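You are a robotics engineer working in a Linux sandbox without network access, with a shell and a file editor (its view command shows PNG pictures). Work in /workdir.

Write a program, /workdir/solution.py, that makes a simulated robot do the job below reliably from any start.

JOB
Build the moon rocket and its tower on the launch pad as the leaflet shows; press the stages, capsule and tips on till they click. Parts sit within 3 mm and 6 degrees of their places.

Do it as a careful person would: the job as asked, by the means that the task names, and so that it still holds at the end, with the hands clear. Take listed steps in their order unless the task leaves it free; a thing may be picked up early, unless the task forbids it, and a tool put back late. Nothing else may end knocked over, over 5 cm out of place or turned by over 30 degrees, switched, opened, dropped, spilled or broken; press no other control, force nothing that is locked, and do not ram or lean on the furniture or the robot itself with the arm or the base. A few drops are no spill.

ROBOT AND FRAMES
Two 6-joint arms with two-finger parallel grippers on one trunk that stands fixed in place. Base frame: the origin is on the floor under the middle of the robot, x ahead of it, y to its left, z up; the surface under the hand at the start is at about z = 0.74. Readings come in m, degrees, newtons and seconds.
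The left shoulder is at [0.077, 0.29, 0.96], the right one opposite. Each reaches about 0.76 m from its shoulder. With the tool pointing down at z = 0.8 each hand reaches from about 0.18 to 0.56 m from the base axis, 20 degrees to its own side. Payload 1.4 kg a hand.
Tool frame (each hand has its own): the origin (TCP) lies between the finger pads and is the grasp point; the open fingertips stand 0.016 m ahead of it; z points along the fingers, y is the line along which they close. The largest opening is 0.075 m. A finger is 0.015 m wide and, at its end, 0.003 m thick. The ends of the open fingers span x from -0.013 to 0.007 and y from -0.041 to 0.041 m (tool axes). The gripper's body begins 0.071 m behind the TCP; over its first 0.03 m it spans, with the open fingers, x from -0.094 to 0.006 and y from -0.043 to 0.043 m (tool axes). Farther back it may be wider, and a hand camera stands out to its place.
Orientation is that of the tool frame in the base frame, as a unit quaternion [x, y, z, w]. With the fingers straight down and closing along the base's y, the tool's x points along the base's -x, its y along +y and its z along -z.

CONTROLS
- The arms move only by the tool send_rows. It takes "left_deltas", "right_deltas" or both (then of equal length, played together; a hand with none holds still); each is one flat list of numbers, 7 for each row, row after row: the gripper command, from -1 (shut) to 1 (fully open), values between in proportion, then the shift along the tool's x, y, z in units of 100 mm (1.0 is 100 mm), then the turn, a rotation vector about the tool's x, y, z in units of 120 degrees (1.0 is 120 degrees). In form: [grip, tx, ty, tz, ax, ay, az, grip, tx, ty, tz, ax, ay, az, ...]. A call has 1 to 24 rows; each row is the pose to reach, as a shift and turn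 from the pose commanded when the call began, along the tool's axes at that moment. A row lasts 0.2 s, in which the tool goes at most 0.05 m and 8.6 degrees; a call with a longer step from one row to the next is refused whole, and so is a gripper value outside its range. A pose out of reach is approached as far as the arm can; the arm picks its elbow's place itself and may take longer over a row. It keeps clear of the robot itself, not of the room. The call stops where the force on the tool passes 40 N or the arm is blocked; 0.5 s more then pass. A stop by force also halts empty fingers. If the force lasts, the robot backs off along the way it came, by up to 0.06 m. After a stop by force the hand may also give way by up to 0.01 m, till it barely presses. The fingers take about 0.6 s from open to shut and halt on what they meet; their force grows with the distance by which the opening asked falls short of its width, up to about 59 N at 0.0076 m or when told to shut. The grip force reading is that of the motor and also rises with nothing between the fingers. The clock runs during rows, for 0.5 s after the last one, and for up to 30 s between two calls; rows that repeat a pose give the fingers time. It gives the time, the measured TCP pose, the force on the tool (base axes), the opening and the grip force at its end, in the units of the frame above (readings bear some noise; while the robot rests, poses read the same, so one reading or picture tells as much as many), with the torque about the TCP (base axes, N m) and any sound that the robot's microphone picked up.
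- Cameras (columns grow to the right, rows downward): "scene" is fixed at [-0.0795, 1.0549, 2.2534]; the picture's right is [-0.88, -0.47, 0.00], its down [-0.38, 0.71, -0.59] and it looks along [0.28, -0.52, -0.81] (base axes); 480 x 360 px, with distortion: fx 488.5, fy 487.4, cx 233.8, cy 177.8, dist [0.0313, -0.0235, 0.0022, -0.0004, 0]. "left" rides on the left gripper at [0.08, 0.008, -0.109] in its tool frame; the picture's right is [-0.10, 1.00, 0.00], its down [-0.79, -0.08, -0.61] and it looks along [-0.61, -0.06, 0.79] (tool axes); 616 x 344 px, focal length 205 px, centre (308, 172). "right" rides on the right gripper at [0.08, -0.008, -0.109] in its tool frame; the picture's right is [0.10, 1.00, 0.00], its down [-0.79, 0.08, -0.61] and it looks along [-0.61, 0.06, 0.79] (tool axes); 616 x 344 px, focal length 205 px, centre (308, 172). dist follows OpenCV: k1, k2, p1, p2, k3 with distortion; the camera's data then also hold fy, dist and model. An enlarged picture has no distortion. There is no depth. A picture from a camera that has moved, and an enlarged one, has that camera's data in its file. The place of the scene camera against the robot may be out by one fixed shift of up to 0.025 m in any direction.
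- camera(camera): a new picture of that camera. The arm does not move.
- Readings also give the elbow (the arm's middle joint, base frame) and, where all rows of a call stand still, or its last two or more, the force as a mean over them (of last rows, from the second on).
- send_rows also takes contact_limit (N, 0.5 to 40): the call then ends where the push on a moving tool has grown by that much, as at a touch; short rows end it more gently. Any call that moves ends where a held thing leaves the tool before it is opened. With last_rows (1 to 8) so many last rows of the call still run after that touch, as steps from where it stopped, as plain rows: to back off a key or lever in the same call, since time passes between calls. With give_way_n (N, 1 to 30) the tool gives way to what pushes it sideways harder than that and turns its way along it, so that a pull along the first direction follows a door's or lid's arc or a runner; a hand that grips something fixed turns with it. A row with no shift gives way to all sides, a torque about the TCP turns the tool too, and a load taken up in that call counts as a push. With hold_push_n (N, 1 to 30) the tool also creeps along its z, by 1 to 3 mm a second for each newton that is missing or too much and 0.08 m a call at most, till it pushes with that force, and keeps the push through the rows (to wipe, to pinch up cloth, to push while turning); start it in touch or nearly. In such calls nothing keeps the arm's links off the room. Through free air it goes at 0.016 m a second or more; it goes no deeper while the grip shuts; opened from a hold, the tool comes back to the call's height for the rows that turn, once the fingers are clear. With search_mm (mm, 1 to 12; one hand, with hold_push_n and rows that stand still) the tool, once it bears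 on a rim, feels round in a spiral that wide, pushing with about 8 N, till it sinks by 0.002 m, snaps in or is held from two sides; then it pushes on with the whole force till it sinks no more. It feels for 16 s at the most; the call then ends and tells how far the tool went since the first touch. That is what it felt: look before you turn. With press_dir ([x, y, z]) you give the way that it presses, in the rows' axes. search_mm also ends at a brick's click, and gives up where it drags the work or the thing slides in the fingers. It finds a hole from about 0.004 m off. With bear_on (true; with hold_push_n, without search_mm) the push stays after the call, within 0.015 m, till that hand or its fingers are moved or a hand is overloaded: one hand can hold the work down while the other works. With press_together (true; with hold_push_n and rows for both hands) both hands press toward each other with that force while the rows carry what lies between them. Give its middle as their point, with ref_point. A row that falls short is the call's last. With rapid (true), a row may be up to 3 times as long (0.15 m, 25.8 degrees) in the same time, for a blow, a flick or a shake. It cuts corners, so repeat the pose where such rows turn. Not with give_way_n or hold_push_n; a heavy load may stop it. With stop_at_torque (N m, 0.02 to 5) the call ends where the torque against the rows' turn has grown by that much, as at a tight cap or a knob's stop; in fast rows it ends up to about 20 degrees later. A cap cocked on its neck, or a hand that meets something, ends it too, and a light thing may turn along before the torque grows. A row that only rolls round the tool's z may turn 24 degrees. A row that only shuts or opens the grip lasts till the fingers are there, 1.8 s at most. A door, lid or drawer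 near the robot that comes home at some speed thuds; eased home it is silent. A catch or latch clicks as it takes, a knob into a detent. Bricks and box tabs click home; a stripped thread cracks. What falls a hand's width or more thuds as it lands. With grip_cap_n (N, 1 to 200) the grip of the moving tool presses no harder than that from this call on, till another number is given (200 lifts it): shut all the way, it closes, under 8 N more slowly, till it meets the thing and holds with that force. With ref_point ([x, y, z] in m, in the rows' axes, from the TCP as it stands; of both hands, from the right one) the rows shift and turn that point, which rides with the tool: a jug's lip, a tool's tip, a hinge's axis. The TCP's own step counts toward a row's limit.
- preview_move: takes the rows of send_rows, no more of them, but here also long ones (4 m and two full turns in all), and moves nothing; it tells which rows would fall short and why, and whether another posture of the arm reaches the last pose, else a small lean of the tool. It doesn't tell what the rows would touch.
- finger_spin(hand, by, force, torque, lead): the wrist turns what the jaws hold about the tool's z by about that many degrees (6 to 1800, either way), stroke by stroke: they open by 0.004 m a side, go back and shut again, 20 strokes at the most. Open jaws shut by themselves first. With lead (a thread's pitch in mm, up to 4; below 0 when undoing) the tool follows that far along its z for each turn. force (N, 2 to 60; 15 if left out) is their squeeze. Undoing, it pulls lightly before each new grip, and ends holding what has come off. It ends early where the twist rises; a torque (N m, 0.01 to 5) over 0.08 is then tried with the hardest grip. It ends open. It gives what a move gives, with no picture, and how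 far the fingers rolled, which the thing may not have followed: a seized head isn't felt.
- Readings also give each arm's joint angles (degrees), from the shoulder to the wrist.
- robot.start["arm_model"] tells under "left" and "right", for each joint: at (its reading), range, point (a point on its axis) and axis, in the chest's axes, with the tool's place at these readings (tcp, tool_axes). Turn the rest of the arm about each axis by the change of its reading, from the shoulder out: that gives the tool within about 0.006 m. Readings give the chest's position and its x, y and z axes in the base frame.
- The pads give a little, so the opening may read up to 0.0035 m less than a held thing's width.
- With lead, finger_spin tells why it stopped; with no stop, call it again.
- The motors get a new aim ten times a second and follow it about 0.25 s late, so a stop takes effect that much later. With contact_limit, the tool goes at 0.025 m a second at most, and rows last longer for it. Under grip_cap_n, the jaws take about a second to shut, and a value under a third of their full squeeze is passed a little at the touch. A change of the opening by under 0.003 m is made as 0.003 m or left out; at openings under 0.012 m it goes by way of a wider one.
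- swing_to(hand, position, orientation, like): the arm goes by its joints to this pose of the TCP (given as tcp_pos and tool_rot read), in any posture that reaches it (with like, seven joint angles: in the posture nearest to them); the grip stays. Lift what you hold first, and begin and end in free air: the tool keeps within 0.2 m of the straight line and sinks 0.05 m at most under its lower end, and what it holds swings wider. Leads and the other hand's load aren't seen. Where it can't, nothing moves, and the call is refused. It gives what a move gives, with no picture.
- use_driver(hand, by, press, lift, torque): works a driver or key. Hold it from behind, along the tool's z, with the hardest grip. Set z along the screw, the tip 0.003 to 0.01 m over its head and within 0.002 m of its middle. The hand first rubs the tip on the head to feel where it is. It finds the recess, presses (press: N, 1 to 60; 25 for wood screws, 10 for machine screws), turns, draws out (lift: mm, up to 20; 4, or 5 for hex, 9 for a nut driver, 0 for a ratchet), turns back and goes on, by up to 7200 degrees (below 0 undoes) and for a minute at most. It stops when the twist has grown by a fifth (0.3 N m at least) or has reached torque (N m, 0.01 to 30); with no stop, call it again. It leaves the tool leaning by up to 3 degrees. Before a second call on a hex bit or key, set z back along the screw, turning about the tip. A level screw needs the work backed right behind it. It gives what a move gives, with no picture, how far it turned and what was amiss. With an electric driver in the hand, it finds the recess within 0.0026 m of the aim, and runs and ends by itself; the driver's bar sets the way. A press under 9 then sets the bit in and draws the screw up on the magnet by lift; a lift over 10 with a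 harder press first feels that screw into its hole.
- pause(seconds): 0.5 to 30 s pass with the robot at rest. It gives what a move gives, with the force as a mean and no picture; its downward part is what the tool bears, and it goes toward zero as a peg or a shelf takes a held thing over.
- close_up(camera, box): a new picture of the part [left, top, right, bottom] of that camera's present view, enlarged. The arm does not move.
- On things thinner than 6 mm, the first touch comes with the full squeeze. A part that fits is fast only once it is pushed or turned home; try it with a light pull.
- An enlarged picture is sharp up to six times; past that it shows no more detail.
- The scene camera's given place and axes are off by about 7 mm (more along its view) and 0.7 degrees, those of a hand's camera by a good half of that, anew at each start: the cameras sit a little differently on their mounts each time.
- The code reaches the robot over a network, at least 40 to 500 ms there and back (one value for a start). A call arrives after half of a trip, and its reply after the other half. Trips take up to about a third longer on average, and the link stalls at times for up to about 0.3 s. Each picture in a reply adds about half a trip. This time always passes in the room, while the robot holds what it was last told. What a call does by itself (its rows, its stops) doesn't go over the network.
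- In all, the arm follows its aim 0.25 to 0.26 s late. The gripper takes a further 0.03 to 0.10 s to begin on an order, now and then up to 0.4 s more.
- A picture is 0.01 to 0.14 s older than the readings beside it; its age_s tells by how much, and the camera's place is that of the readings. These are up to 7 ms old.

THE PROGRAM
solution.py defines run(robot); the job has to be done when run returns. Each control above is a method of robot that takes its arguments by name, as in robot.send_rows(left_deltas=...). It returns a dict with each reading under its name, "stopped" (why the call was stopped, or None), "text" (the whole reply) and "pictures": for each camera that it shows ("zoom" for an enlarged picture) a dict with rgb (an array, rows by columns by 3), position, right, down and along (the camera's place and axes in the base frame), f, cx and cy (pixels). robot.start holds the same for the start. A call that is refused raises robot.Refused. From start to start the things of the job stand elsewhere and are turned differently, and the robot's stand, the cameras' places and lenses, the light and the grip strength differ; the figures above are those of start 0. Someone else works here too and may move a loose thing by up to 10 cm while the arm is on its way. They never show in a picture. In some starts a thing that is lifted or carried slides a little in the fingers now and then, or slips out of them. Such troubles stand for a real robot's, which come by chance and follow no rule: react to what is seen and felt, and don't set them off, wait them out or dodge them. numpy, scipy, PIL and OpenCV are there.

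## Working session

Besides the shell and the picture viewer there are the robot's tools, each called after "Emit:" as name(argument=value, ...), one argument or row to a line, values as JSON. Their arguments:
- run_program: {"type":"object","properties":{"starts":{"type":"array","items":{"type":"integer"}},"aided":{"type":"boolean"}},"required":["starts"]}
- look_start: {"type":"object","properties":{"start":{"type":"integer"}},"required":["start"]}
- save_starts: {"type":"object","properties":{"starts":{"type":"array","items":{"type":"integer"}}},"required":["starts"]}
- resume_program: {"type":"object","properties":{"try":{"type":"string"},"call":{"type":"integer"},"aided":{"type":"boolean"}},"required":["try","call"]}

Start 0 reads:
time: 0.0
left_tcp_pos: [0.3068, 0.1294, 0.9923]
left_tool_rot: [0.002, 1.0, -0.006, 0.001]
left_contact_force: [0.8, -0.8, -0.7]
left_ft_torque: [-0.03, 0.01, 0.01]
left_width: 0.0749
left_gripper_force: 0.1
left_joint angles: [30.2, 14.0, 0.0, 85.9, 79.7, 89.4, 30.0]
left_elbow: [0.1329, 0.2579, 1.2158]
right_tcp_pos: [0.2947, -0.1564, 1.0122]
right_tool_rot: [-0.002, 1.0, 0.004, 0.0]
right_contact_force: [0.3, -0.3, -0.3]
right_ft_torque: [0.03, 0.02, 0.01]
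right_width: 0.0749
right_gripper_force: 0.1
right_joint angles: [27.1, 9.3, 0.0, 87.2, 83.3, 89.6, 26.9]
right_elbow: [0.116, -0.2709, 1.2212]
chest position: [-0.0, -0.0, 0.9601]
chest axes: [[1.0, 0.0, 0.0], [0.0, 1.0, 0.0], [0.0, 0.0, 1.0]]
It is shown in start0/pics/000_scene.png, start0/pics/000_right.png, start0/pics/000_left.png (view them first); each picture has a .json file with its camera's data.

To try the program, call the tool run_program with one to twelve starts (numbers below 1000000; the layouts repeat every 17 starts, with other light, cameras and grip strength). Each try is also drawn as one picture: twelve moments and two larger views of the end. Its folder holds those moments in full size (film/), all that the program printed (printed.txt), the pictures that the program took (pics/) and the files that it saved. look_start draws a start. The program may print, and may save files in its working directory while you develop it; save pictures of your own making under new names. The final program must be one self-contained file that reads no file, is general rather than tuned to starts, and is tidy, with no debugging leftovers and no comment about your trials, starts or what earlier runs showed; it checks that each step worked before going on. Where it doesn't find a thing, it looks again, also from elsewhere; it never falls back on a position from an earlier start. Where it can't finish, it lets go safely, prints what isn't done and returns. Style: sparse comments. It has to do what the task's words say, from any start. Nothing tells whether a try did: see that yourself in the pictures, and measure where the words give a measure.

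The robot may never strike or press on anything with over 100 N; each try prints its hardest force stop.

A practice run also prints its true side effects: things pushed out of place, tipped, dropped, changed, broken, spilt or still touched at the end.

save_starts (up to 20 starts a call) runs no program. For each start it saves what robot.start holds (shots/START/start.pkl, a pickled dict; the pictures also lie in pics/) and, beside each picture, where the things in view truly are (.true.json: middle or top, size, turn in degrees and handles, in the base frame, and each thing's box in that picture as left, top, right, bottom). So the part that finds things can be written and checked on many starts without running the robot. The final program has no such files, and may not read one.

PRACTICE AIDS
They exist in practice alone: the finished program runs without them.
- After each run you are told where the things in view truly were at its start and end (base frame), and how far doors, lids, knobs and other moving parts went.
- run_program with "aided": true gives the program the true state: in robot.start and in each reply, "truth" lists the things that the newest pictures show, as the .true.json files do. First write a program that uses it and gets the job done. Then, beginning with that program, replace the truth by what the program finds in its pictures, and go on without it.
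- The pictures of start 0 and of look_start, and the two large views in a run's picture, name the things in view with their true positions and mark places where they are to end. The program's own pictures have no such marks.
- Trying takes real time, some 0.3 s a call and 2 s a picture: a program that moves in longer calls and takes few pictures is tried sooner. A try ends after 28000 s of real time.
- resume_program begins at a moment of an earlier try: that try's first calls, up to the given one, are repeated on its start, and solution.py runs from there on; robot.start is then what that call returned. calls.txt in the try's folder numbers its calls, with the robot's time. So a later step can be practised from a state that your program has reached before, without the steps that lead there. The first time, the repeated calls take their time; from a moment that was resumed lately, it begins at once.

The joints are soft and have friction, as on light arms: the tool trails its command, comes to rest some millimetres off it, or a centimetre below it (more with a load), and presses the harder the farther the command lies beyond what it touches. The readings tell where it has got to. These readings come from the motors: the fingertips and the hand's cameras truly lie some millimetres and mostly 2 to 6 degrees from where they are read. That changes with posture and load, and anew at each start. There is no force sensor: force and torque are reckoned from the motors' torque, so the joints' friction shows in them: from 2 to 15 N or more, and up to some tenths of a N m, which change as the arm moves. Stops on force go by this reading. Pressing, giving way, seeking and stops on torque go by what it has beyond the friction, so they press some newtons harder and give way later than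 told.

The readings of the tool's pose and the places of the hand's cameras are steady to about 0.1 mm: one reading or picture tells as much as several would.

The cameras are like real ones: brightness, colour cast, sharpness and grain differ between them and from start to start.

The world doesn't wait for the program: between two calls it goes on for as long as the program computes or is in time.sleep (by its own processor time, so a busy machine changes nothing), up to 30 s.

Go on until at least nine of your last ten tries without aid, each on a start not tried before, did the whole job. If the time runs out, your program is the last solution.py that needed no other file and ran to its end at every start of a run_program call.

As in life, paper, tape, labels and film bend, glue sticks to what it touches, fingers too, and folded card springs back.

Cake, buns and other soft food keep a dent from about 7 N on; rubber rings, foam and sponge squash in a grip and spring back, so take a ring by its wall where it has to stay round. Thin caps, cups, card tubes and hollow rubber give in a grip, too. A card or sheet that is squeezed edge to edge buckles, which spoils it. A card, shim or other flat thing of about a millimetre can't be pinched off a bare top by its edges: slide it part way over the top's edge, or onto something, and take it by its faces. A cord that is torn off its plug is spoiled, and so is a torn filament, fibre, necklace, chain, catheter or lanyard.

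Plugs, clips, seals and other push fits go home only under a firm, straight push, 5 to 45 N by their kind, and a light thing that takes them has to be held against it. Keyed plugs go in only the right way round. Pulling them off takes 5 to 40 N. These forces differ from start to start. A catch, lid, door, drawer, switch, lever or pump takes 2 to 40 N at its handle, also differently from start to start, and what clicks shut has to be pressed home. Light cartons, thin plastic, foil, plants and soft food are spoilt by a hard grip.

```bash
cd /workdir; ls -laR . | head -50; cat start0/pics/*.json
```

```text
.:
total 16
drwxr-xr-x  4 agent agent 4096 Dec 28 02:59 .
drwxr-xr-x 22 root  root  4096 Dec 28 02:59 ..
drwxr-xr-x  2 agent agent 4096 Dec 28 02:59 pics
drwxr-xr-x  3 agent agent 4096 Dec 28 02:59 start0

./pics:
total 8
drwxr-xr-x 2 agent agent 4096 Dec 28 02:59 .
drwxr-xr-x 4 agent agent 4096 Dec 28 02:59 ..

./start0:
total 12
drwxr-xr-x 3 agent agent 4096 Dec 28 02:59 .
drwxr-xr-x 4 agent agent 4096 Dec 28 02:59 ..
drwxr-xr-x 2 agent agent 4096 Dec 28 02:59 pics

./start0/pics:
total 912
drwxr-xr-x 2 agent agent   4096 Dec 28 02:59 .
drwxr-xr-x 3 agent agent   4096 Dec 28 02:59 ..
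-rw-r--r-- 1 agent agent    196 Jan  1  1970 000_left.json
-rw-r--r-- 1 agent agent 293779 Jan  1  1970 000_left.png
-rw-r--r-- 1 agent agent    197 Jan  1  1970 000_right.json
-rw-r--r-- 1 agent agent 351963 Jan  1  1970 000_right.png
-rw-r--r-- 1 agent agent    279 Jan  1  1970 000_scene.json
-rw-r--r-- 1 agent agent 265980 Jan  1  1970 000_scene.png
{"position": [0.2269, 0.138, 1.1025], "right": [0.0997, 0.995, -0.0122], "down": [0.7853, -0.0711, 0.615], "along": [0.611, -0.0709, -0.7884], "f": 204.9, "cx": 308.0, "cy": 172.0, "age_s": 0.021}{"position": [0.2146, -0.1658, 1.1218], "right": [-0.101, 0.9948, 0.007], "down": [0.7863, 0.0755, 0.6132], "along": [0.6095, 0.0674, -0.7899], "f": 204.9, "cx": 308.0, "cy": 172.0, "age_s": 0.036}{"position": [-0.0795, 1.0549, 2.2534], "right": [-0.8805, -0.4741, 0.0], "down": [-0.3836, 0.7124, -0.5876], "along": [0.2786, -0.5174, -0.8091], "f": 488.5, "cx": 233.8, "cy": 177.8, "fy": 487.4, "dist": [0.0313, -0.0235, 0.0022, -0.0004, 0], "model": "radial", "age_s": 0.038}
```

View /workdir/start0/pics/000_scene.png

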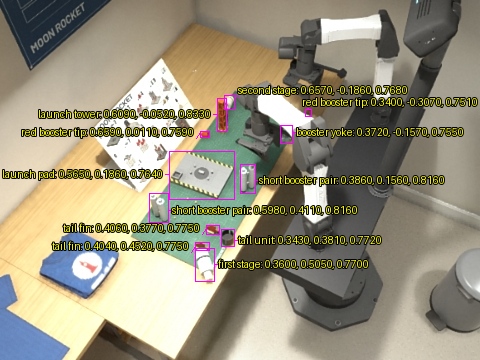

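View /workdir/start0/pics/000_right.png

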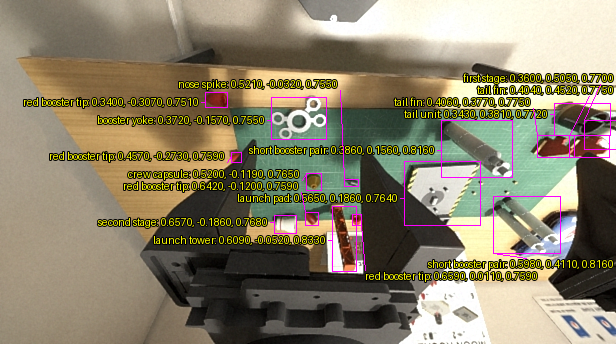

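View /workdir/start0/pics/000_left.png

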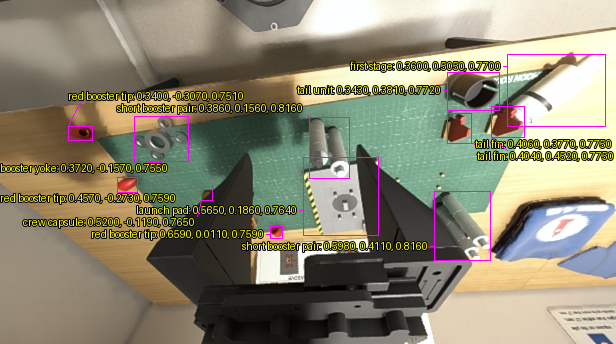

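Emit:
save_starts(
  starts=[0,1,2,3,4,5,6,7,8,9,10,11,12,13,14,15,16],
)

```text
shots/0: start.pkl, pics/000_scene.true.json, pics/000_right.true.json, pics/000_left.true.json
shots/1: start.pkl, pics/000_scene.true.json, pics/000_right.true.json, pics/000_left.true.json
shots/2: start.pkl, pics/000_scene.true.json, pics/000_right.true.json, pics/000_left.true.json
shots/3: start.pkl, pics/000_scene.true.json, pics/000_right.true.json, pics/000_left.true.json
shots/4: start.pkl, pics/000_scene.true.json, pics/000_right.true.json, pics/000_left.true.json
shots/5: start.pkl, pics/000_scene.true.json, pics/000_right.true.json, pics/000_left.true.json
shots/6: start.pkl, pics/000_scene.true.json, pics/000_right.true.json, pics/000_left.true.json
shots/7: start.pkl, pics/000_scene.true.json, pics/000_right.true.json, pics/000_left.true.json
shots/8: start.pkl, pics/000_scene.true.json, pics/000_right.true.json, pics/000_left.true.json
shots/9: start.pkl, pics/000_scene.true.json, pics/000_right.true.json, pics/000_left.true.json
shots/10: start.pkl, pics/000_scene.true.json, pics/000_right.true.json, pics/000_left.true.json
shots/11: start.pkl, pics/000_scene.true.json, pics/000_right.true.json, pics/000_left.true.json
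shots/12: start.pkl, pics/000_scene.true.json, pics/000_right.true.json, pics/000_left.true.json
shots/13: start.pkl, pics/000_scene.true.json, pics/000_right.true.json, pics/000_left.true.json
shots/14: start.pkl, pics/000_scene.true.json, pics/000_right.true.json, pics/000_left.true.json
shots/15: start.pkl, pics/000_scene.true.json, pics/000_right.true.json, pics/000_left.true.json
shots/16: start.pkl, pics/000_scene.true.json, pics/000_right.true.json, pics/000_left.true.json
```

```bash
cd /workdir; nproc; free -g; python3 -c "import numpy, scipy, cv2, PIL, sys; print(sys.version, numpy.__version__, scipy.__version__, cv2.__version__)"; pip list 2>/dev/null; which gcc g++ cc
```

```text
2
               total        used        free      shared  buff/cache   available
Mem:               3           0           3           0           0           3
Swap:              0           0           0
3.13.15 (main, Aug  5 2026, 12:25:43) [GCC 15.3.0] 2.3.5 1.16.1 4.12.0which: no gcc in (/usr/local/sbin:/usr/local/bin:/usr/sbin:/usr/bin:/sbin:/bin)
which: no g++ in (/usr/local/sbin:/usr/local/bin:/usr/sbin:/usr/bin:/sbin:/bin)
which: no cc in (/usr/local/sbin:/usr/local/bin:/usr/sbin:/usr/bin:/sbin:/bin)
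```

```bash
cd /workdir; ls shots/0 shots/0/pics; cat shots/0/pics/000_scene.true.json; echo; cat shots/0/pics/000_right.true.json; echo; python3 -c "
import pickle
d=pickle.load(open('shots/0/start.pkl','rb'))
for k,v in d.items():
    if k!='pictures': print(k, ':', v)
for k,v in d['pictures'].items():
    print(k, {a:(b if a!='rgb' else b.shape) for a,b in v.items()})
"
```

```text
shots/0:
pics
start.pkl

shots/0/pics:
000_left.json
000_left.png
000_left.true.json
000_right.json
000_right.png
000_right.true.json
000_scene.json
000_scene.png
000_scene.true.json
{"time_s": 0.0, "things": [{"name": "launch pad", "centre": [0.565, 0.186, 0.764], "size": [0.2, 0.15, 0.032], "yaw": 5.0, "tilt": 0, "foot_top_z": [0.748, 0.78], "box": [169, 151, 234, 199]}, {"name": "tail unit", "centre": [0.343, 0.381, 0.772], "size": [0.044, 0.044, 0.048], "yaw": -170.0, "tilt": 0, "foot_top_z": [0.748, 0.796], "box": [221, 229, 234, 246]}, {"name": "tail fin", "centre": [0.406, 0.377, 0.775], "size": [0.008, 0.052, 0.055], "yaw": -88.0, "tilt": 0, "foot_top_z": [0.748, 0.803], "box": [206, 225, 219, 234]}, {"name": "short booster pair", "centre": [0.386, 0.156, 0.816], "size": [0.025, 0.059, 0.137], "yaw": -35.0, "tilt": 0, "foot_top_z": [0.748, 0.885], "box": [240, 164, 255, 193]}, {"name": "tail fin", "centre": [0.404, 0.452, 0.775], "size": [0.008, 0.052, 0.055], "yaw": -87.0, "tilt": 0, "foot_top_z": [0.748, 0.803], "box": [195, 242, 209, 250]}, {"name": "short booster pair", "centre": [0.598, 0.411, 0.816], "size": [0.025, 0.059, 0.137], "yaw": -99.0, "tilt": 0, "foot_top_z": [0.748, 0.885], "box": [149, 193, 168, 222]}, {"name": "booster yoke", "centre": [0.372, -0.157, 0.755], "size": [0.097, 0.059, 0.014], "yaw": -66.0, "tilt": 0, "foot_top_z": [0.748, 0.762], "box": [280, 125,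 292, 143]}, {"name": "launch tower", "centre": [0.609, -0.052, 0.833], "size": [0.022, 0.022, 0.17], "yaw": -88.0, "tilt": 0, "foot_top_z": [0.748, 0.918], "box": [217, 98, 226, 131]}, {"name": "first stage", "centre": [0.36, 0.505, 0.77], "size": [0.044, 0.044, 0.11], "yaw": -134.0, "tilt": 90, "foot_top_z": [0.745, 0.794], "box": [195, 248, 214, 281]}, {"name": "red booster tip", "centre": [0.34, -0.307, 0.751], "size": [0.025, 0.025, 0.035], "yaw": -85.0, "tilt": 101, "foot_top_z": [0.736, 0.767], "box": [305, 109, 311, 116]}, {"name": "red booster tip", "centre": [0.642, -0.12, 0.759], "size": [0.025, 0.025, 0.035], "yaw": -95.0, "tilt": 101, "foot_top_z": [0.742, 0.777]}, {"name": "red booster tip", "centre": [0.659, 0.011, 0.759], "size": [0.025, 0.025, 0.035], "yaw": -23.0, "tilt": 101, "foot_top_z": [0.742, 0.777], "box": [200, 131, 209, 137]}, {"name": "red booster tip", "centre": [0.457, -0.273, 0.759], "size": [0.025, 0.025, 0.035], "yaw": 168.0, "tilt": 101, "foot_top_z": [0.741, 0.778]}, {"name": "second stage", "centre": [0.657, -0.186, 0.768], "size": [0.044, 0.044, 0.055], "yaw": -68.0, "tilt": 98, "foot_top_z": [0.741, 0.794], "box": [224, 95, 234, 109]}, {"name": "crew capsule", "centre": [0.52, -0.119, 0.765], "size": [0.035, 0.035, 0.034], "yaw": 49.0, "tilt": 0, "foot_top_z": [0.748, 0.782]}, {"name": "nose spike", "centre": [0.521, -0.032, 0.755], "size": [0.015, 0.015, 0.031], "yaw": -18.0, "tilt": 90, "foot_top_z": [0.747, 0.764]}]}
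{"time_s": 0.0, "things": [{"name": "launch pad", "centre": [0.565, 0.186, 0.764], "size": [0.2, 0.15, 0.032], "yaw": 5.0, "tilt": 0, "foot_top_z": [0.748, 0.78], "box": [404, 161, 480, 225]}, {"name": "tail unit", "centre": [0.343, 0.381, 0.772], "size": [0.044, 0.044, 0.048], "yaw": -170.0, "tilt": 0, "foot_top_z": [0.748, 0.796], "box": [554, 103, 610, 135]}, {"name": "tail fin", "centre": [0.406, 0.377, 0.775], "size": [0.008, 0.052, 0.055], "yaw": -88.0, "tilt": 0, "foot_top_z": [0.748, 0.803], "box": [537, 135, 574, 157]}, {"name": "short booster pair", "centre": [0.386, 0.156, 0.816], "size": [0.025, 0.059, 0.137], "yaw": -35.0, "tilt": 0, "foot_top_z": [0.748, 0.885], "box": [441, 120, 512, 177]}, {"name": "tail fin", "centre": [0.404, 0.452, 0.775], "size": [0.008, 0.052, 0.055], "yaw": -87.0, "tilt": 0, "foot_top_z": [0.748, 0.803], "box": [569, 135, 609, 157]}, {"name": "short booster pair", "centre": [0.598, 0.411, 0.816], "size": [0.025, 0.059, 0.137], "yaw": -99.0, "tilt": 0, "foot_top_z": [0.748, 0.885], "box": [493, 196, 560, 253]}, {"name": "booster yoke", "centre": [0.372, -0.157, 0.755], "size": [0.097, 0.059, 0.014], "yaw": -66.0, "tilt": 0, "foot_top_z": [0.748, 0.762], "box": [271, 97, 326, 139]}, {"name": "launch tower", "centre": [0.609, -0.052, 0.833], "size": [0.022, 0.022, 0.17], "yaw": -88.0, "tilt": 0, "foot_top_z": [0.748, 0.918], "box": [332, 206, 356, 271]}, {"name": "first stage", "centre": [0.36, 0.505, 0.77], "size": [0.044, 0.044, 0.11], "yaw": -134.0, "tilt": 90, "foot_top_z": [0.745, 0.794], "box": [584, 120, 616, 149]}, {"name": "red booster tip", "centre": [0.34, -0.307, 0.751], "size": [0.025, 0.025, 0.035], "yaw": -85.0, "tilt": 101, "foot_top_z": [0.736, 0.767], "box": [205, 92, 227, 107]}, {"name": "red booster tip", "centre":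 [0.642, -0.12, 0.759], "size": [0.025, 0.025, 0.035], "yaw": -95.0, "tilt": 101, "foot_top_z": [0.742, 0.777], "box": [305, 212, 318, 225]}, {"name": "red booster tip", "centre": [0.659, 0.011, 0.759], "size": [0.025, 0.025, 0.035], "yaw": -23.0, "tilt": 101, "foot_top_z": [0.742, 0.777], "box": [352, 214, 361, 225]}, {"name": "red booster tip", "centre": [0.457, -0.273, 0.759], "size": [0.025, 0.025, 0.035], "yaw": 168.0, "tilt": 101, "foot_top_z": [0.741, 0.778], "box": [231, 152, 241, 162]}, {"name": "second stage", "centre": [0.657, -0.186, 0.768], "size": [0.044, 0.044, 0.055], "yaw": -68.0, "tilt": 98, "foot_top_z": [0.741, 0.794], "box": [274, 215, 296, 233]}, {"name": "crew capsule", "centre": [0.52, -0.119, 0.765], "size": [0.035, 0.035, 0.034], "yaw": 49.0, "tilt": 0, "foot_top_z": [0.748, 0.782], "box": [306, 173, 321, 190]}, {"name": "nose spike", "centre": [0.521, -0.032, 0.755], "size": [0.015, 0.015, 0.031], "yaw": -18.0, "tilt": 90, "foot_top_z": [0.747, 0.764], "box": [344, 179, 358, 186]}]}
stopped : None
text : time: 0.0
left_tcp_pos: [0.3068, 0.1294, 0.9923]
left_tool_rot: [0.002, 1.0, -0.006, 0.001]
left_contact_force: [0.8, -0.8, -0.7]
left_ft_torque: [-0.03, 0.01, 0.01]
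left_width: 0.0749
left_gripper_force: 0.1
left_joint angles: [30.2, 14.0, 0.0, 85.9, 79.7, 89.4, 30.0]
left_elbow: [0.1329, 0.2579, 1.2158]
right_tcp_pos: [0.2947, -0.1564, 1.0122]
right_tool_rot: [-0.002, 1.0, 0.004, 0.0]
right_contact_force: [0.3, -0.3, -0.3]
right_ft_torque: [0.03, 0.02, 0.01]
right_width: 0.0749
right_gripper_force: 0.1
right_joint angles: [27.1, 9.3, 0.0, 87.2, 83.3, 89.6, 26.9]
right_elbow: [0.116, -0.2709, 1.2212]
chest position: [-0.0, -0.0, 0.9601]
chest axes: [[1.0, 0.0, 0.0], [0.0, 1.0, 0.0], [0.0, 0.0, 1.0]]
time : 0.0
left_tcp_pos : [0.3068, 0.1294, 0.9923]
left_tool_rot : [0.002, 1.0, -0.006, 0.001]
left_contact_force : [0.8, -0.8, -0.7]
left_ft_torque : [-0.03, 0.01, 0.01]
left_width : 0.0749
left_gripper_force : 0.1
left_joint angles : [30.2, 14.0, 0.0, 85.9, 79.7, 89.4, 30.0]
left_elbow : [0.1329, 0.2579, 1.2158]
right_tcp_pos : [0.2947, -0.1564, 1.0122]
right_tool_rot : [-0.002, 1.0, 0.004, 0.0]
right_contact_force : [0.3, -0.3, -0.3]
right_ft_torque : [0.03, 0.02, 0.01]
right_width : 0.0749
right_gripper_force : 0.1
right_joint angles : [27.1, 9.3, 0.0, 87.2, 83.3, 89.6, 26.9]
right_elbow : [0.116, -0.2709, 1.2212]
chest position : [-0.0, -0.0, 0.9601]
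chest axes : [[1.0, 0.0, 0.0], [0.0, 1.0, 0.0], [0.0, 0.0, 1.0]]
arm_model : {'left': {'at': [30.15, 14.03, 0.0, 85.91, 79.66, 89.45, 29.99], 'range': [[-148.0, 173.0], [-88.0, 118.0], [0.0, 0.0], [2.0, 175.0], [-88.0, 88.0], [2.0, 178.0], [-118.0, 118.0]], 'point': [[0.06, 0.3, -0.0409], [0.0773, 0.2899, 0.0], [0.0773, 0.2899, 0.0], [0.1326, 0.2578, 0.2561], [0.3503, 0.1314, 0.2729], [0.3849, 0.1113, 0.1992], [0.3508, 0.1307, 0.1636]], 'axis': [[0.0, 0.0, -1.0], [0.5023, 0.8647, 0.0], [0.0, 0.0, 0.0], [0.5023, 0.8647, 0.0], [0.5023, 0.8647, 0.0], [0.8647, -0.5023, 0.0068], [-0.001, 0.0118, 0.9999]], 'slides': [False, False, False, False, False, False, False], 'tcp': [0.3069, 0.1293, 0.0326], 'tool_axes': [[-1.0, 0.0028, -0.001], [0.0028, 0.9999, -0.0118], [0.001, -0.0118, -0.9999]]}, 'right': {'at': [27.07, 9.29, 0.0, 87.18, 83.34, 89.58, 26.91], 'range': [[-148.0, 173.0], [-88.0, 118.0], [0.0, 0.0], [2.0, 175.0], [-88.0, 88.0], [2.0, 178.0], [-118.0, 118.0]], 'point': [[0.06, -0.3, -0.0409], [0.0778, -0.2909, 0.0], [0.0778, -0.2909, 0.0], [0.1158, -0.2715, 0.2605], [0.3386, -0.1576, 0.2925], [0.3739, -0.1395, 0.2186], [0.3388, -0.1572, 0.1832]], 'axis': [[0.0, 0.0, 1.0], [-0.4551, 0.8904, 0.0], [0.0, 0.0, 0.0], [-0.4551, 0.8904, 0.0], [-0.4551, 0.8904, 0.0], [-0.8904, -0.4551, -0.0032], [-0.0005, 0.008, -1.0]], 'slides': [False, False, False, False, False, False, False], 'tcp': [0.2947, -0.1563, 0.0523], 'tool_axes': [[-1.0, -0.0029, 0.0005], [-0.0029, 1.0, 0.008], [-0.0005, 0.008, -1.0]]}}
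scene {'position': array([-0.0795,  1.0549,  2.2534]), 'right': array([-0.8805, -0.4741,  0.    ]), 'down': array([-0.3836,  0.7124, -0.5876]), 'along': array([ 0.2786, -0.5174, -0.8091]), 'f': 488.5, 'cx': 233.8, 'cy': 177.8, 'fy': 487.4, 'dist': array([ 0.0313, -0.0235,  0.0022, -0.0004,  0.    ]), 'model': 'radial', 'age_s': 0.038, 'rgb': (360, 480, 3)}
right {'position': array([ 0.2146, -0.1658,  1.1218]), 'right': array([-0.101 ,  0.9948,  0.007 ]), 'down': array([0.7863, 0.0755, 0.6132]), 'along': array([ 0.6095,  0.0674, -0.7899]), 'f': 204.9, 'cx': 308.0, 'cy': 172.0, 'age_s': 0.036, 'rgb': (344, 616, 3)}
left {'position': array([0.2269, 0.138 , 1.1025]), 'right': array([ 0.0997,  0.995 , -0.0122]), 'down': array([ 0.7853, -0.0711,  0.615 ]), 'along': array([ 0.611 , -0.0709, -0.7884]), 'f': 204.9, 'cx': 308.0, 'cy': 172.0, 'age_s': 0.021, 'rgb': (344, 616, 3)}
```

```bash
cd /workdir; python3 -c "
import cv2, numpy as np, pickle
ims=[]
for s in range(17):
    d=pickle.load(open(f'shots/{s}/start.pkl','rb'))
    ims.append(d['pictures']['scene']['rgb'])
ims.append(ims[0]*0)
for k in range(2):
    rows=[np.hstack(ims[k*9+i*3:k*9+i*3+3]) for i in range(3)]
    cv2.imwrite(f'pics/scenes{k}.png', np.vstack(rows)[:,:,::-1])
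"
python3 -c "
import json
for s in range(17):
    th={}
    t=json.load(open(f'/workdir/shots/{s}/pics/000_scene.true.json'))['things']
    print('START',s, len(t))
    for x in t: print('   ',x['name'].ljust(22),x['centre'],x['size'],x['yaw'],x['tilt'],x['foot_top_z'], {k:v for k,v in x.items() if k not in ('name','centre','size','yaw','tilt','foot_top_z','box')})
" | head -120
```

```text
START 0 16
    launch pad             [0.565, 0.186, 0.764] [0.2, 0.15, 0.032] 5.0 0 [0.748, 0.78] {}
    tail unit              [0.343, 0.381, 0.772] [0.044, 0.044, 0.048] -170.0 0 [0.748, 0.796] {}
    tail fin               [0.406, 0.377, 0.775] [0.008, 0.052, 0.055] -88.0 0 [0.748, 0.803] {}
    short booster pair     [0.386, 0.156, 0.816] [0.025, 0.059, 0.137] -35.0 0 [0.748, 0.885] {}
    tail fin               [0.404, 0.452, 0.775] [0.008, 0.052, 0.055] -87.0 0 [0.748, 0.803] {}
    short booster pair     [0.598, 0.411, 0.816] [0.025, 0.059, 0.137] -99.0 0 [0.748, 0.885] {}
    booster yoke           [0.372, -0.157, 0.755] [0.097, 0.059, 0.014] -66.0 0 [0.748, 0.762] {}
    launch tower           [0.609, -0.052, 0.833] [0.022, 0.022, 0.17] -88.0 0 [0.748, 0.918] {}
    first stage            [0.36, 0.505, 0.77] [0.044, 0.044, 0.11] -134.0 90 [0.745, 0.794] {}
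    red booster tip        [0.34, -0.307, 0.751] [0.025, 0.025, 0.035] -85.0 101 [0.736, 0.767] {}
    red booster tip        [0.642, -0.12, 0.759] [0.025, 0.025, 0.035] -95.0 101 [0.742, 0.777] {}
    red booster tip        [0.659, 0.011, 0.759] [0.025, 0.025, 0.035] -23.0 101 [0.742, 0.777] {}
    red booster tip        [0.457, -0.273, 0.759] [0.025, 0.025, 0.035] 168.0 101 [0.741, 0.778] {}
    second stage           [0.657, -0.186, 0.768] [0.044, 0.044, 0.055] -68.0 98 [0.741, 0.794] {}
    crew capsule           [0.52, -0.119, 0.765] [0.035, 0.035, 0.034] 49.0 0 [0.748, 0.782] {}
    nose spike             [0.521, -0.032, 0.755] [0.015, 0.015, 0.031] -18.0 90 [0.747, 0.764] {}
START 1 16
    launch pad             [0.422, 0.15, 0.764] [0.2, 0.15, 0.032] -90.0 0 [0.748, 0.78] {}
    tail unit              [0.308, 0.283, 0.772] [0.044, 0.044, 0.048] -93.0 0 [0.748, 0.796] {}
    tail fin               [0.322, 0.41, 0.775] [0.008, 0.052, 0.055] -90.0 0 [0.748, 0.803] {}
    short booster pair     [0.399, 0.34, 0.816] [0.025, 0.059, 0.137] 21.0 0 [0.748, 0.885] {}
    tail fin               [0.322, 0.485, 0.775] [0.008, 0.052, 0.055] -90.0 0 [0.748, 0.803] {}
    short booster pair     [0.494, 0.415, 0.816] [0.025, 0.059, 0.137] -11.0 0 [0.748, 0.885] {}
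    booster yoke           [0.275, 0.059, 0.755] [0.097, 0.059, 0.014] 142.0 0 [0.748, 0.762] {}
    launch tower           [0.512, -0.025, 0.833] [0.022, 0.022, 0.17] -90.0 0 [0.748, 0.918] {}
    first stage            [0.404, 0.459, 0.77] [0.044, 0.044, 0.11] -170.0 90 [0.745, 0.794] {}
    red booster tip        [0.535, 0.029, 0.759] [0.025, 0.025, 0.035] -7.0 101 [0.742, 0.776] {}
    red booster tip        [0.462, -0.108, 0.759] [0.025, 0.025, 0.035] 142.0 101 [0.743, 0.775] {}
    red booster tip        [0.528, 0.127, 0.759] [0.025, 0.025, 0.035] -120.0 101 [0.741, 0.777] {}
    red booster tip        [0.275, -0.105, 0.759] [0.025, 0.025, 0.035] 153.0 101 [0.742, 0.777] {}
    second stage           [0.511, -0.233, 0.768] [0.044, 0.044, 0.055] -35.0 98 [0.736, 0.799] {}
    crew capsule           [0.262, 0.166, 0.765] [0.035, 0.035, 0.034] -108.0 0 [0.748, 0.782] {}
    nose spike             [0.324, -0.085, 0.755] [0.015, 0.015, 0.031] -27.0 90 [0.747, 0.764] {}
START 2 16
    launch pad             [0.48, 0.104, 0.764] [0.2, 0.15, 0.032] -90.0 0 [0.748, 0.78] {}
    tail unit              [0.364, 0.014, 0.772] [0.044, 0.044, 0.048] 73.0 0 [0.748, 0.796] {}
    tail fin               [0.379, 0.363, 0.775] [0.008, 0.052, 0.055] -90.0 0 [0.748, 0.803] {}
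    short booster pair     [0.317, 0.294, 0.816] [0.025, 0.059, 0.137] -52.0 0 [0.748, 0.885] {}
    tail fin               [0.379, 0.438, 0.775] [0.008, 0.052, 0.055] -90.0 0 [0.748, 0.803] {}
    short booster pair     [0.596, 0.469, 0.816] [0.025, 0.059, 0.137] 175.0 0 [0.748, 0.885] {}
    booster yoke           [0.347, -0.302, 0.754] [0.097, 0.059, 0.014] -45.0 8 [0.739, 0.769] {}
    launch tower           [0.57, -0.071, 0.833] [0.022, 0.022, 0.17] -90.0 0 [0.748, 0.918] {}
    first stage            [0.379, 0.494, 0.77] [0.044, 0.044, 0.11] 56.0 90 [0.745, 0.794] {}
    red booster tip        [0.279, -0.045, 0.751] [0.025, 0.025, 0.035] 144.0 101 [0.736, 0.767] {}
    red booster tip        [0.437, -0.028, 0.759] [0.025, 0.025, 0.035] 114.0 101 [0.743, 0.776] {}
    red booster tip        [0.457, -0.155, 0.759] [0.025, 0.025, 0.035] -95.0 101 [0.743, 0.775] {}
    red booster tip        [0.569, -0.169, 0.759] [0.025, 0.025, 0.035] -38.0 101 [0.74, 0.778] {}
    second stage           [0.601, 0.124, 0.768] [0.044, 0.044, 0.055] 31.0 98 [0.736, 0.8] {}
    crew capsule           [0.362, -0.184, 0.765] [0.035, 0.035, 0.034] -149.0 0 [0.748, 0.782] {}
    nose spike             [0.455, -0.074, 0.755] [0.015, 0.015, 0.031] 2.0 90 [0.747, 0.764] {}
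START 3 16
    launch pad             [0.48, 0.071, 0.764] [0.2, 0.15, 0.032] 171.0 0 [0.748, 0.78] {}
    tail unit              [0.317, 0.29, 0.772] [0.044, 0.044, 0.048] -132.0 0 [0.748, 0.796] {}
    tail fin               [0.376, 0.36, 0.775] [0.008, 0.052, 0.055] -90.0 0 [0.748, 0.803] {}
    short booster pair     [0.542, 0.237, 0.816] [0.025, 0.059, 0.137] 95.0 0 [0.748, 0.885] {}
    tail fin               [0.376, 0.435, 0.775] [0.008, 0.052, 0.055] -90.0 0 [0.748, 0.803] {}
    short booster pair     [0.328, 0.493, 0.816] [0.025, 0.059, 0.137] -160.0 0 [0.748, 0.885] {}
    booster yoke           [0.294, 0.005, 0.753] [0.097, 0.059, 0.014] -107.0 9 [0.739, 0.767] {}
    launch tower           [0.565, -0.075, 0.833] [0.022, 0.022, 0.17] -90.0 0 [0.748, 0.918] {}
    first stage            [0.558, 0.478, 0.77] [0.044, 0.044, 0.11] -41.0 90 [0.745, 0.794] {}
    red booster tip        [0.391, -0.065, 0.759] [0.025, 0.025, 0.035] -128.0 101 [0.742, 0.776] {}
    red booster tip        [0.455, -0.099, 0.759] [0.025, 0.025, 0.035] 142.0 101 [0.742, 0.777] {}
    red booster tip        [0.414, -0.154, 0.759] [0.025, 0.025, 0.035] -127.0 101 [0.742, 0.777] {}
    red booster tip        [0.576, -0.289, 0.759] [0.025, 0.025, 0.035] -8.0 101 [0.742, 0.777] {}
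    second stage           [0.292, 0.179, 0.763] [0.044, 0.044, 0.055] 137.0 112 [0.732, 0.794] {}
    crew capsule           [0.492, -0.282, 0.765] [0.035, 0.035, 0.034] -164.0 0 [0.748, 0.782] {}
    nose spike             [0.354, -0.084, 0.755] [0.015, 0.015, 0.031] 145.0 91 [0.745, 0.766] {}
START 4 16
    launch pad             [0.412, 0.013, 0.764] [0.2, 0.15, 0.032] -12.0 0 [0.748, 0.78] {}
    tail unit              [0.594, 0.13, 0.772] [0.044, 0.044, 0.048] 108.0 0 [0.748, 0.796] {}
    tail fin               [0.376, 0.251, 0.775] [0.008, 0.052, 0.055] -90.0 0 [0.748, 0.803] {}
    short booster pair     [0.321, 0.2, 0.816] [0.025, 0.059, 0.137] 174.0 0 [0.748, 0.885] {}
    tail fin               [0.376, 0.326, 0.775] [0.008, 0.052, 0.055] -90.0 0 [0.748, 0.803] {}
    short booster pair     [0.596, 0.272, 0.816] [0.025, 0.059, 0.137] 177.0 0 [0.748, 0.885] {}
    booster yoke           [0.315, -0.165, 0.755] [0.097, 0.059, 0.014] 128.0 0 [0.748, 0.762] {}
    launch tower           [0.569, -0.183, 0.833] [0.022, 0.022, 0.17] -90.0 0 [0.748, 0.918] {}
    first stage            [0.472, 0.342, 0.77] [0.044, 0.044, 0.11] 157.0 90 [0.745, 0.794] {}
    red booster tip        [0.455, -0.224, 0.759] [0.025, 0.025, 0.035] -50.0 101 [0.742, 0.776] {}
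    red booster tip        [0.421, -0.406, 0.759] [0.025, 0.025, 0.035] -43.0 101 [0.741, 0.777] {}
    red booster tip        [0.621, -0.295, 0.759] [0.025, 0.025, 0.035] 38.0 101 [0.741, 0.777] {}
    red booster tip        [0.356, -0.399, 0.759] [0.025, 0.025, 0.035] 172.0 101 [0.743, 0.776] {}
    second stage           [0.586, 0.01, 0.768] [0.044, 0.044, 0.055] -66.0 98 [0.737, 0.799] {}
    crew capsule           [0.293, -0.407, 0.761] [0.035, 0.035, 0.034] 125.0 16 [0.738, 0.784] {}
    nose spike             [0.322, -0.355, 0.755] [0.015, 0.015, 0.031] 169.0 90 [0.747, 0.764] {}
START 5 16
    launch pad             [0.503, 0.145, 0.764] [0.2, 0.15, 0.032] 165.0 0 [0.748, 0.78] {}
    tail unit              [0.298, 0.219, 0.772] [0.044, 0.044, 0.048] 88.0 0 [0.748, 0.796] {}
    tail fin               [0.353, 0.42, 0.775] [0.008, 0.052, 0.055] -89.0 0 [0.748, 0.803] {}
    short booster pair     [0.365, 0.322, 0.816] [0.025, 0.059, 0.137] -68.0 0 [0.748, 0.885] {}
    tail fin               [0.351, 0.495, 0.775] [0.008, 0.052, 0.055] -89.0 0 [0.748, 0.803] {}
    short booster pair     [0.444, 0.416, 0.816] [0.025, 0.059, 0.137] -134.0 0 [0.748, 0.885] {}
    booster yoke           [0.332, -0.011, 0.755] [0.097, 0.059, 0.014] -3.0 0 [0.748, 0.762] {}
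    launch tower           [0.552, -0.011, 0.833] [0.022, 0.022, 0.17] -89.0 0 [0.748, 0.918] {}
    first stage            [0.435, 0.546, 0.77] [0.044, 0.044, 0.11] -179.0 90 [0.745, 0.794] {}
    red booster tip        [0.276, -0.193, 0.751] [0.025, 0.025, 0.035] -134.0 101 [0.731, 0.771] {}
    red booster tip        [0.594, -0.145, 0.759] [0.025, 0.025, 0.035] -138.0 101 [0.743, 0.776] {}
    red booster tip        [0.539, -0.262, 0.751] [0.025, 0.025, 0.035] -148.0 101 [0.735, 0.768] {}
    red booster tip        [0.578, -0.204, 0.759] [0.025, 0.025, 0.035] 149.0 101 [0.743, 0.775] {}
    second stage           [0.519, -0.07, 0.768] [0.044, 0.044, 0.055] -47.0 98 [0.739, 0.796] {}
    crew capsule           [0.312, 0.102, 0.765] [0.035, 0.035, 0.034] 71.0 0 [0.748, 0.782] {}
    nose spike             [0.327, -0.253, 0.749] [0.015, 0.015, 0.031] -3.0 85 [0.738, 0.76] {}
START 6 16
    launch pad             [0.475, 0.132, 0.764] [0.2, 0.15, 0.032] -88.0 0 [0.748, 0.78] {}
    tail unit              [0.241, 0.536, 0.77] [0.044, 0.044, 0.048] 32.0 18 [0.737, 0.802] {}
    tail fin               [0.322, 0.41, 0.775] [0.008, 0.052, 0.055] -90.0 0 [0.748, 0.803] {}
    short booster pair     [0.265, 0.22, 0.816] [0.025, 0.059, 0.137] 168.0 0 [0.748, 0.885] {}
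    tail fin               [0.322, 0.485, 0.775] [0.008, 0.052, 0.055] -90.0 0 [0.748, 0.803] {}
    short booster pair     [0.301, 0.651, 0.752] [0.025, 0.059, 0.137] -175.0 90 [0.74, 0.765] {}
    booster yoke           [0.28, 0.041, 0.755] [0.097, 0.059, 0.014] -90.0 0 [0.748, 0.762] {}
    launch tower           [0.512, -0.025, 0.833] [0.022, 0.022, 0.17] -90.0 0 [0.748, 0.918] {}
    first stage            [0.47, 0.507, 0.77] [0.044, 0.044, 0.11] 94.0 90 [0.745, 0.794] {}
    red booster tip        [0.348, -0.211, 0.759] [0.025, 0.025, 0.035] 136.0 101 [0.742, 0.776] {}
    red booster tip        [0.519, -0.104, 0.759] [0.025, 0.025, 0.035] -3.0 101 [0.742, 0.777] {}
    red booster tip        [0.366, -0.017, 0.759] [0.025, 0.025, 0.035] -116.0 101 [0.742, 0.777] {}
    red booster tip        [0.233, -0.089, 0.751] [0.025, 0.025, 0.035] 101.0 101 [0.731, 0.772] {}
    second stage           [0.311, -0.074, 0.768] [0.044, 0.044, 0.055] 148.0 98 [0.736, 0.8] {}
    crew capsule           [0.237, -0.058, 0.761] [0.035, 0.035, 0.034] 90.0 17 [0.74, 0.783] {}
    nose spike             [0.395, -0.166, 0.755] [0.015, 0.015, 0.031] -56.0 91 [0.745, 0.766] {}
START 7 16Traceback (most recent call last):
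  File "<string>", line 7, in <module>
    for x in t: print('   ',x['name'].ljust(22),x['centre'],x['size'],x['yaw'],x['tilt'],x['foot_top_z'], {k:v for k,v in x.items() if k not in ('name','centre','size','yaw','tilt','foot_top_z','box')})
                ~~~~~^^^^^^^^^^^^^^^^^^^^^^^^^^^^^^^^^^^^^^^^^^^^^^^^^^^^^^^^^^^^^^^^^^^^^^^^^^^^^^^^^^^^^^^^^^^^^^^^^^^^^^^^^^^^^^^^^^^^^^^^^^^^^^^^^^^^^^^^^^^^^^^^^^^^^^^^^^^^^^^^^^^^^^^^^^^^^^^^^^^^^
BrokenPipeError: [Errno 32] Broken pipe
```

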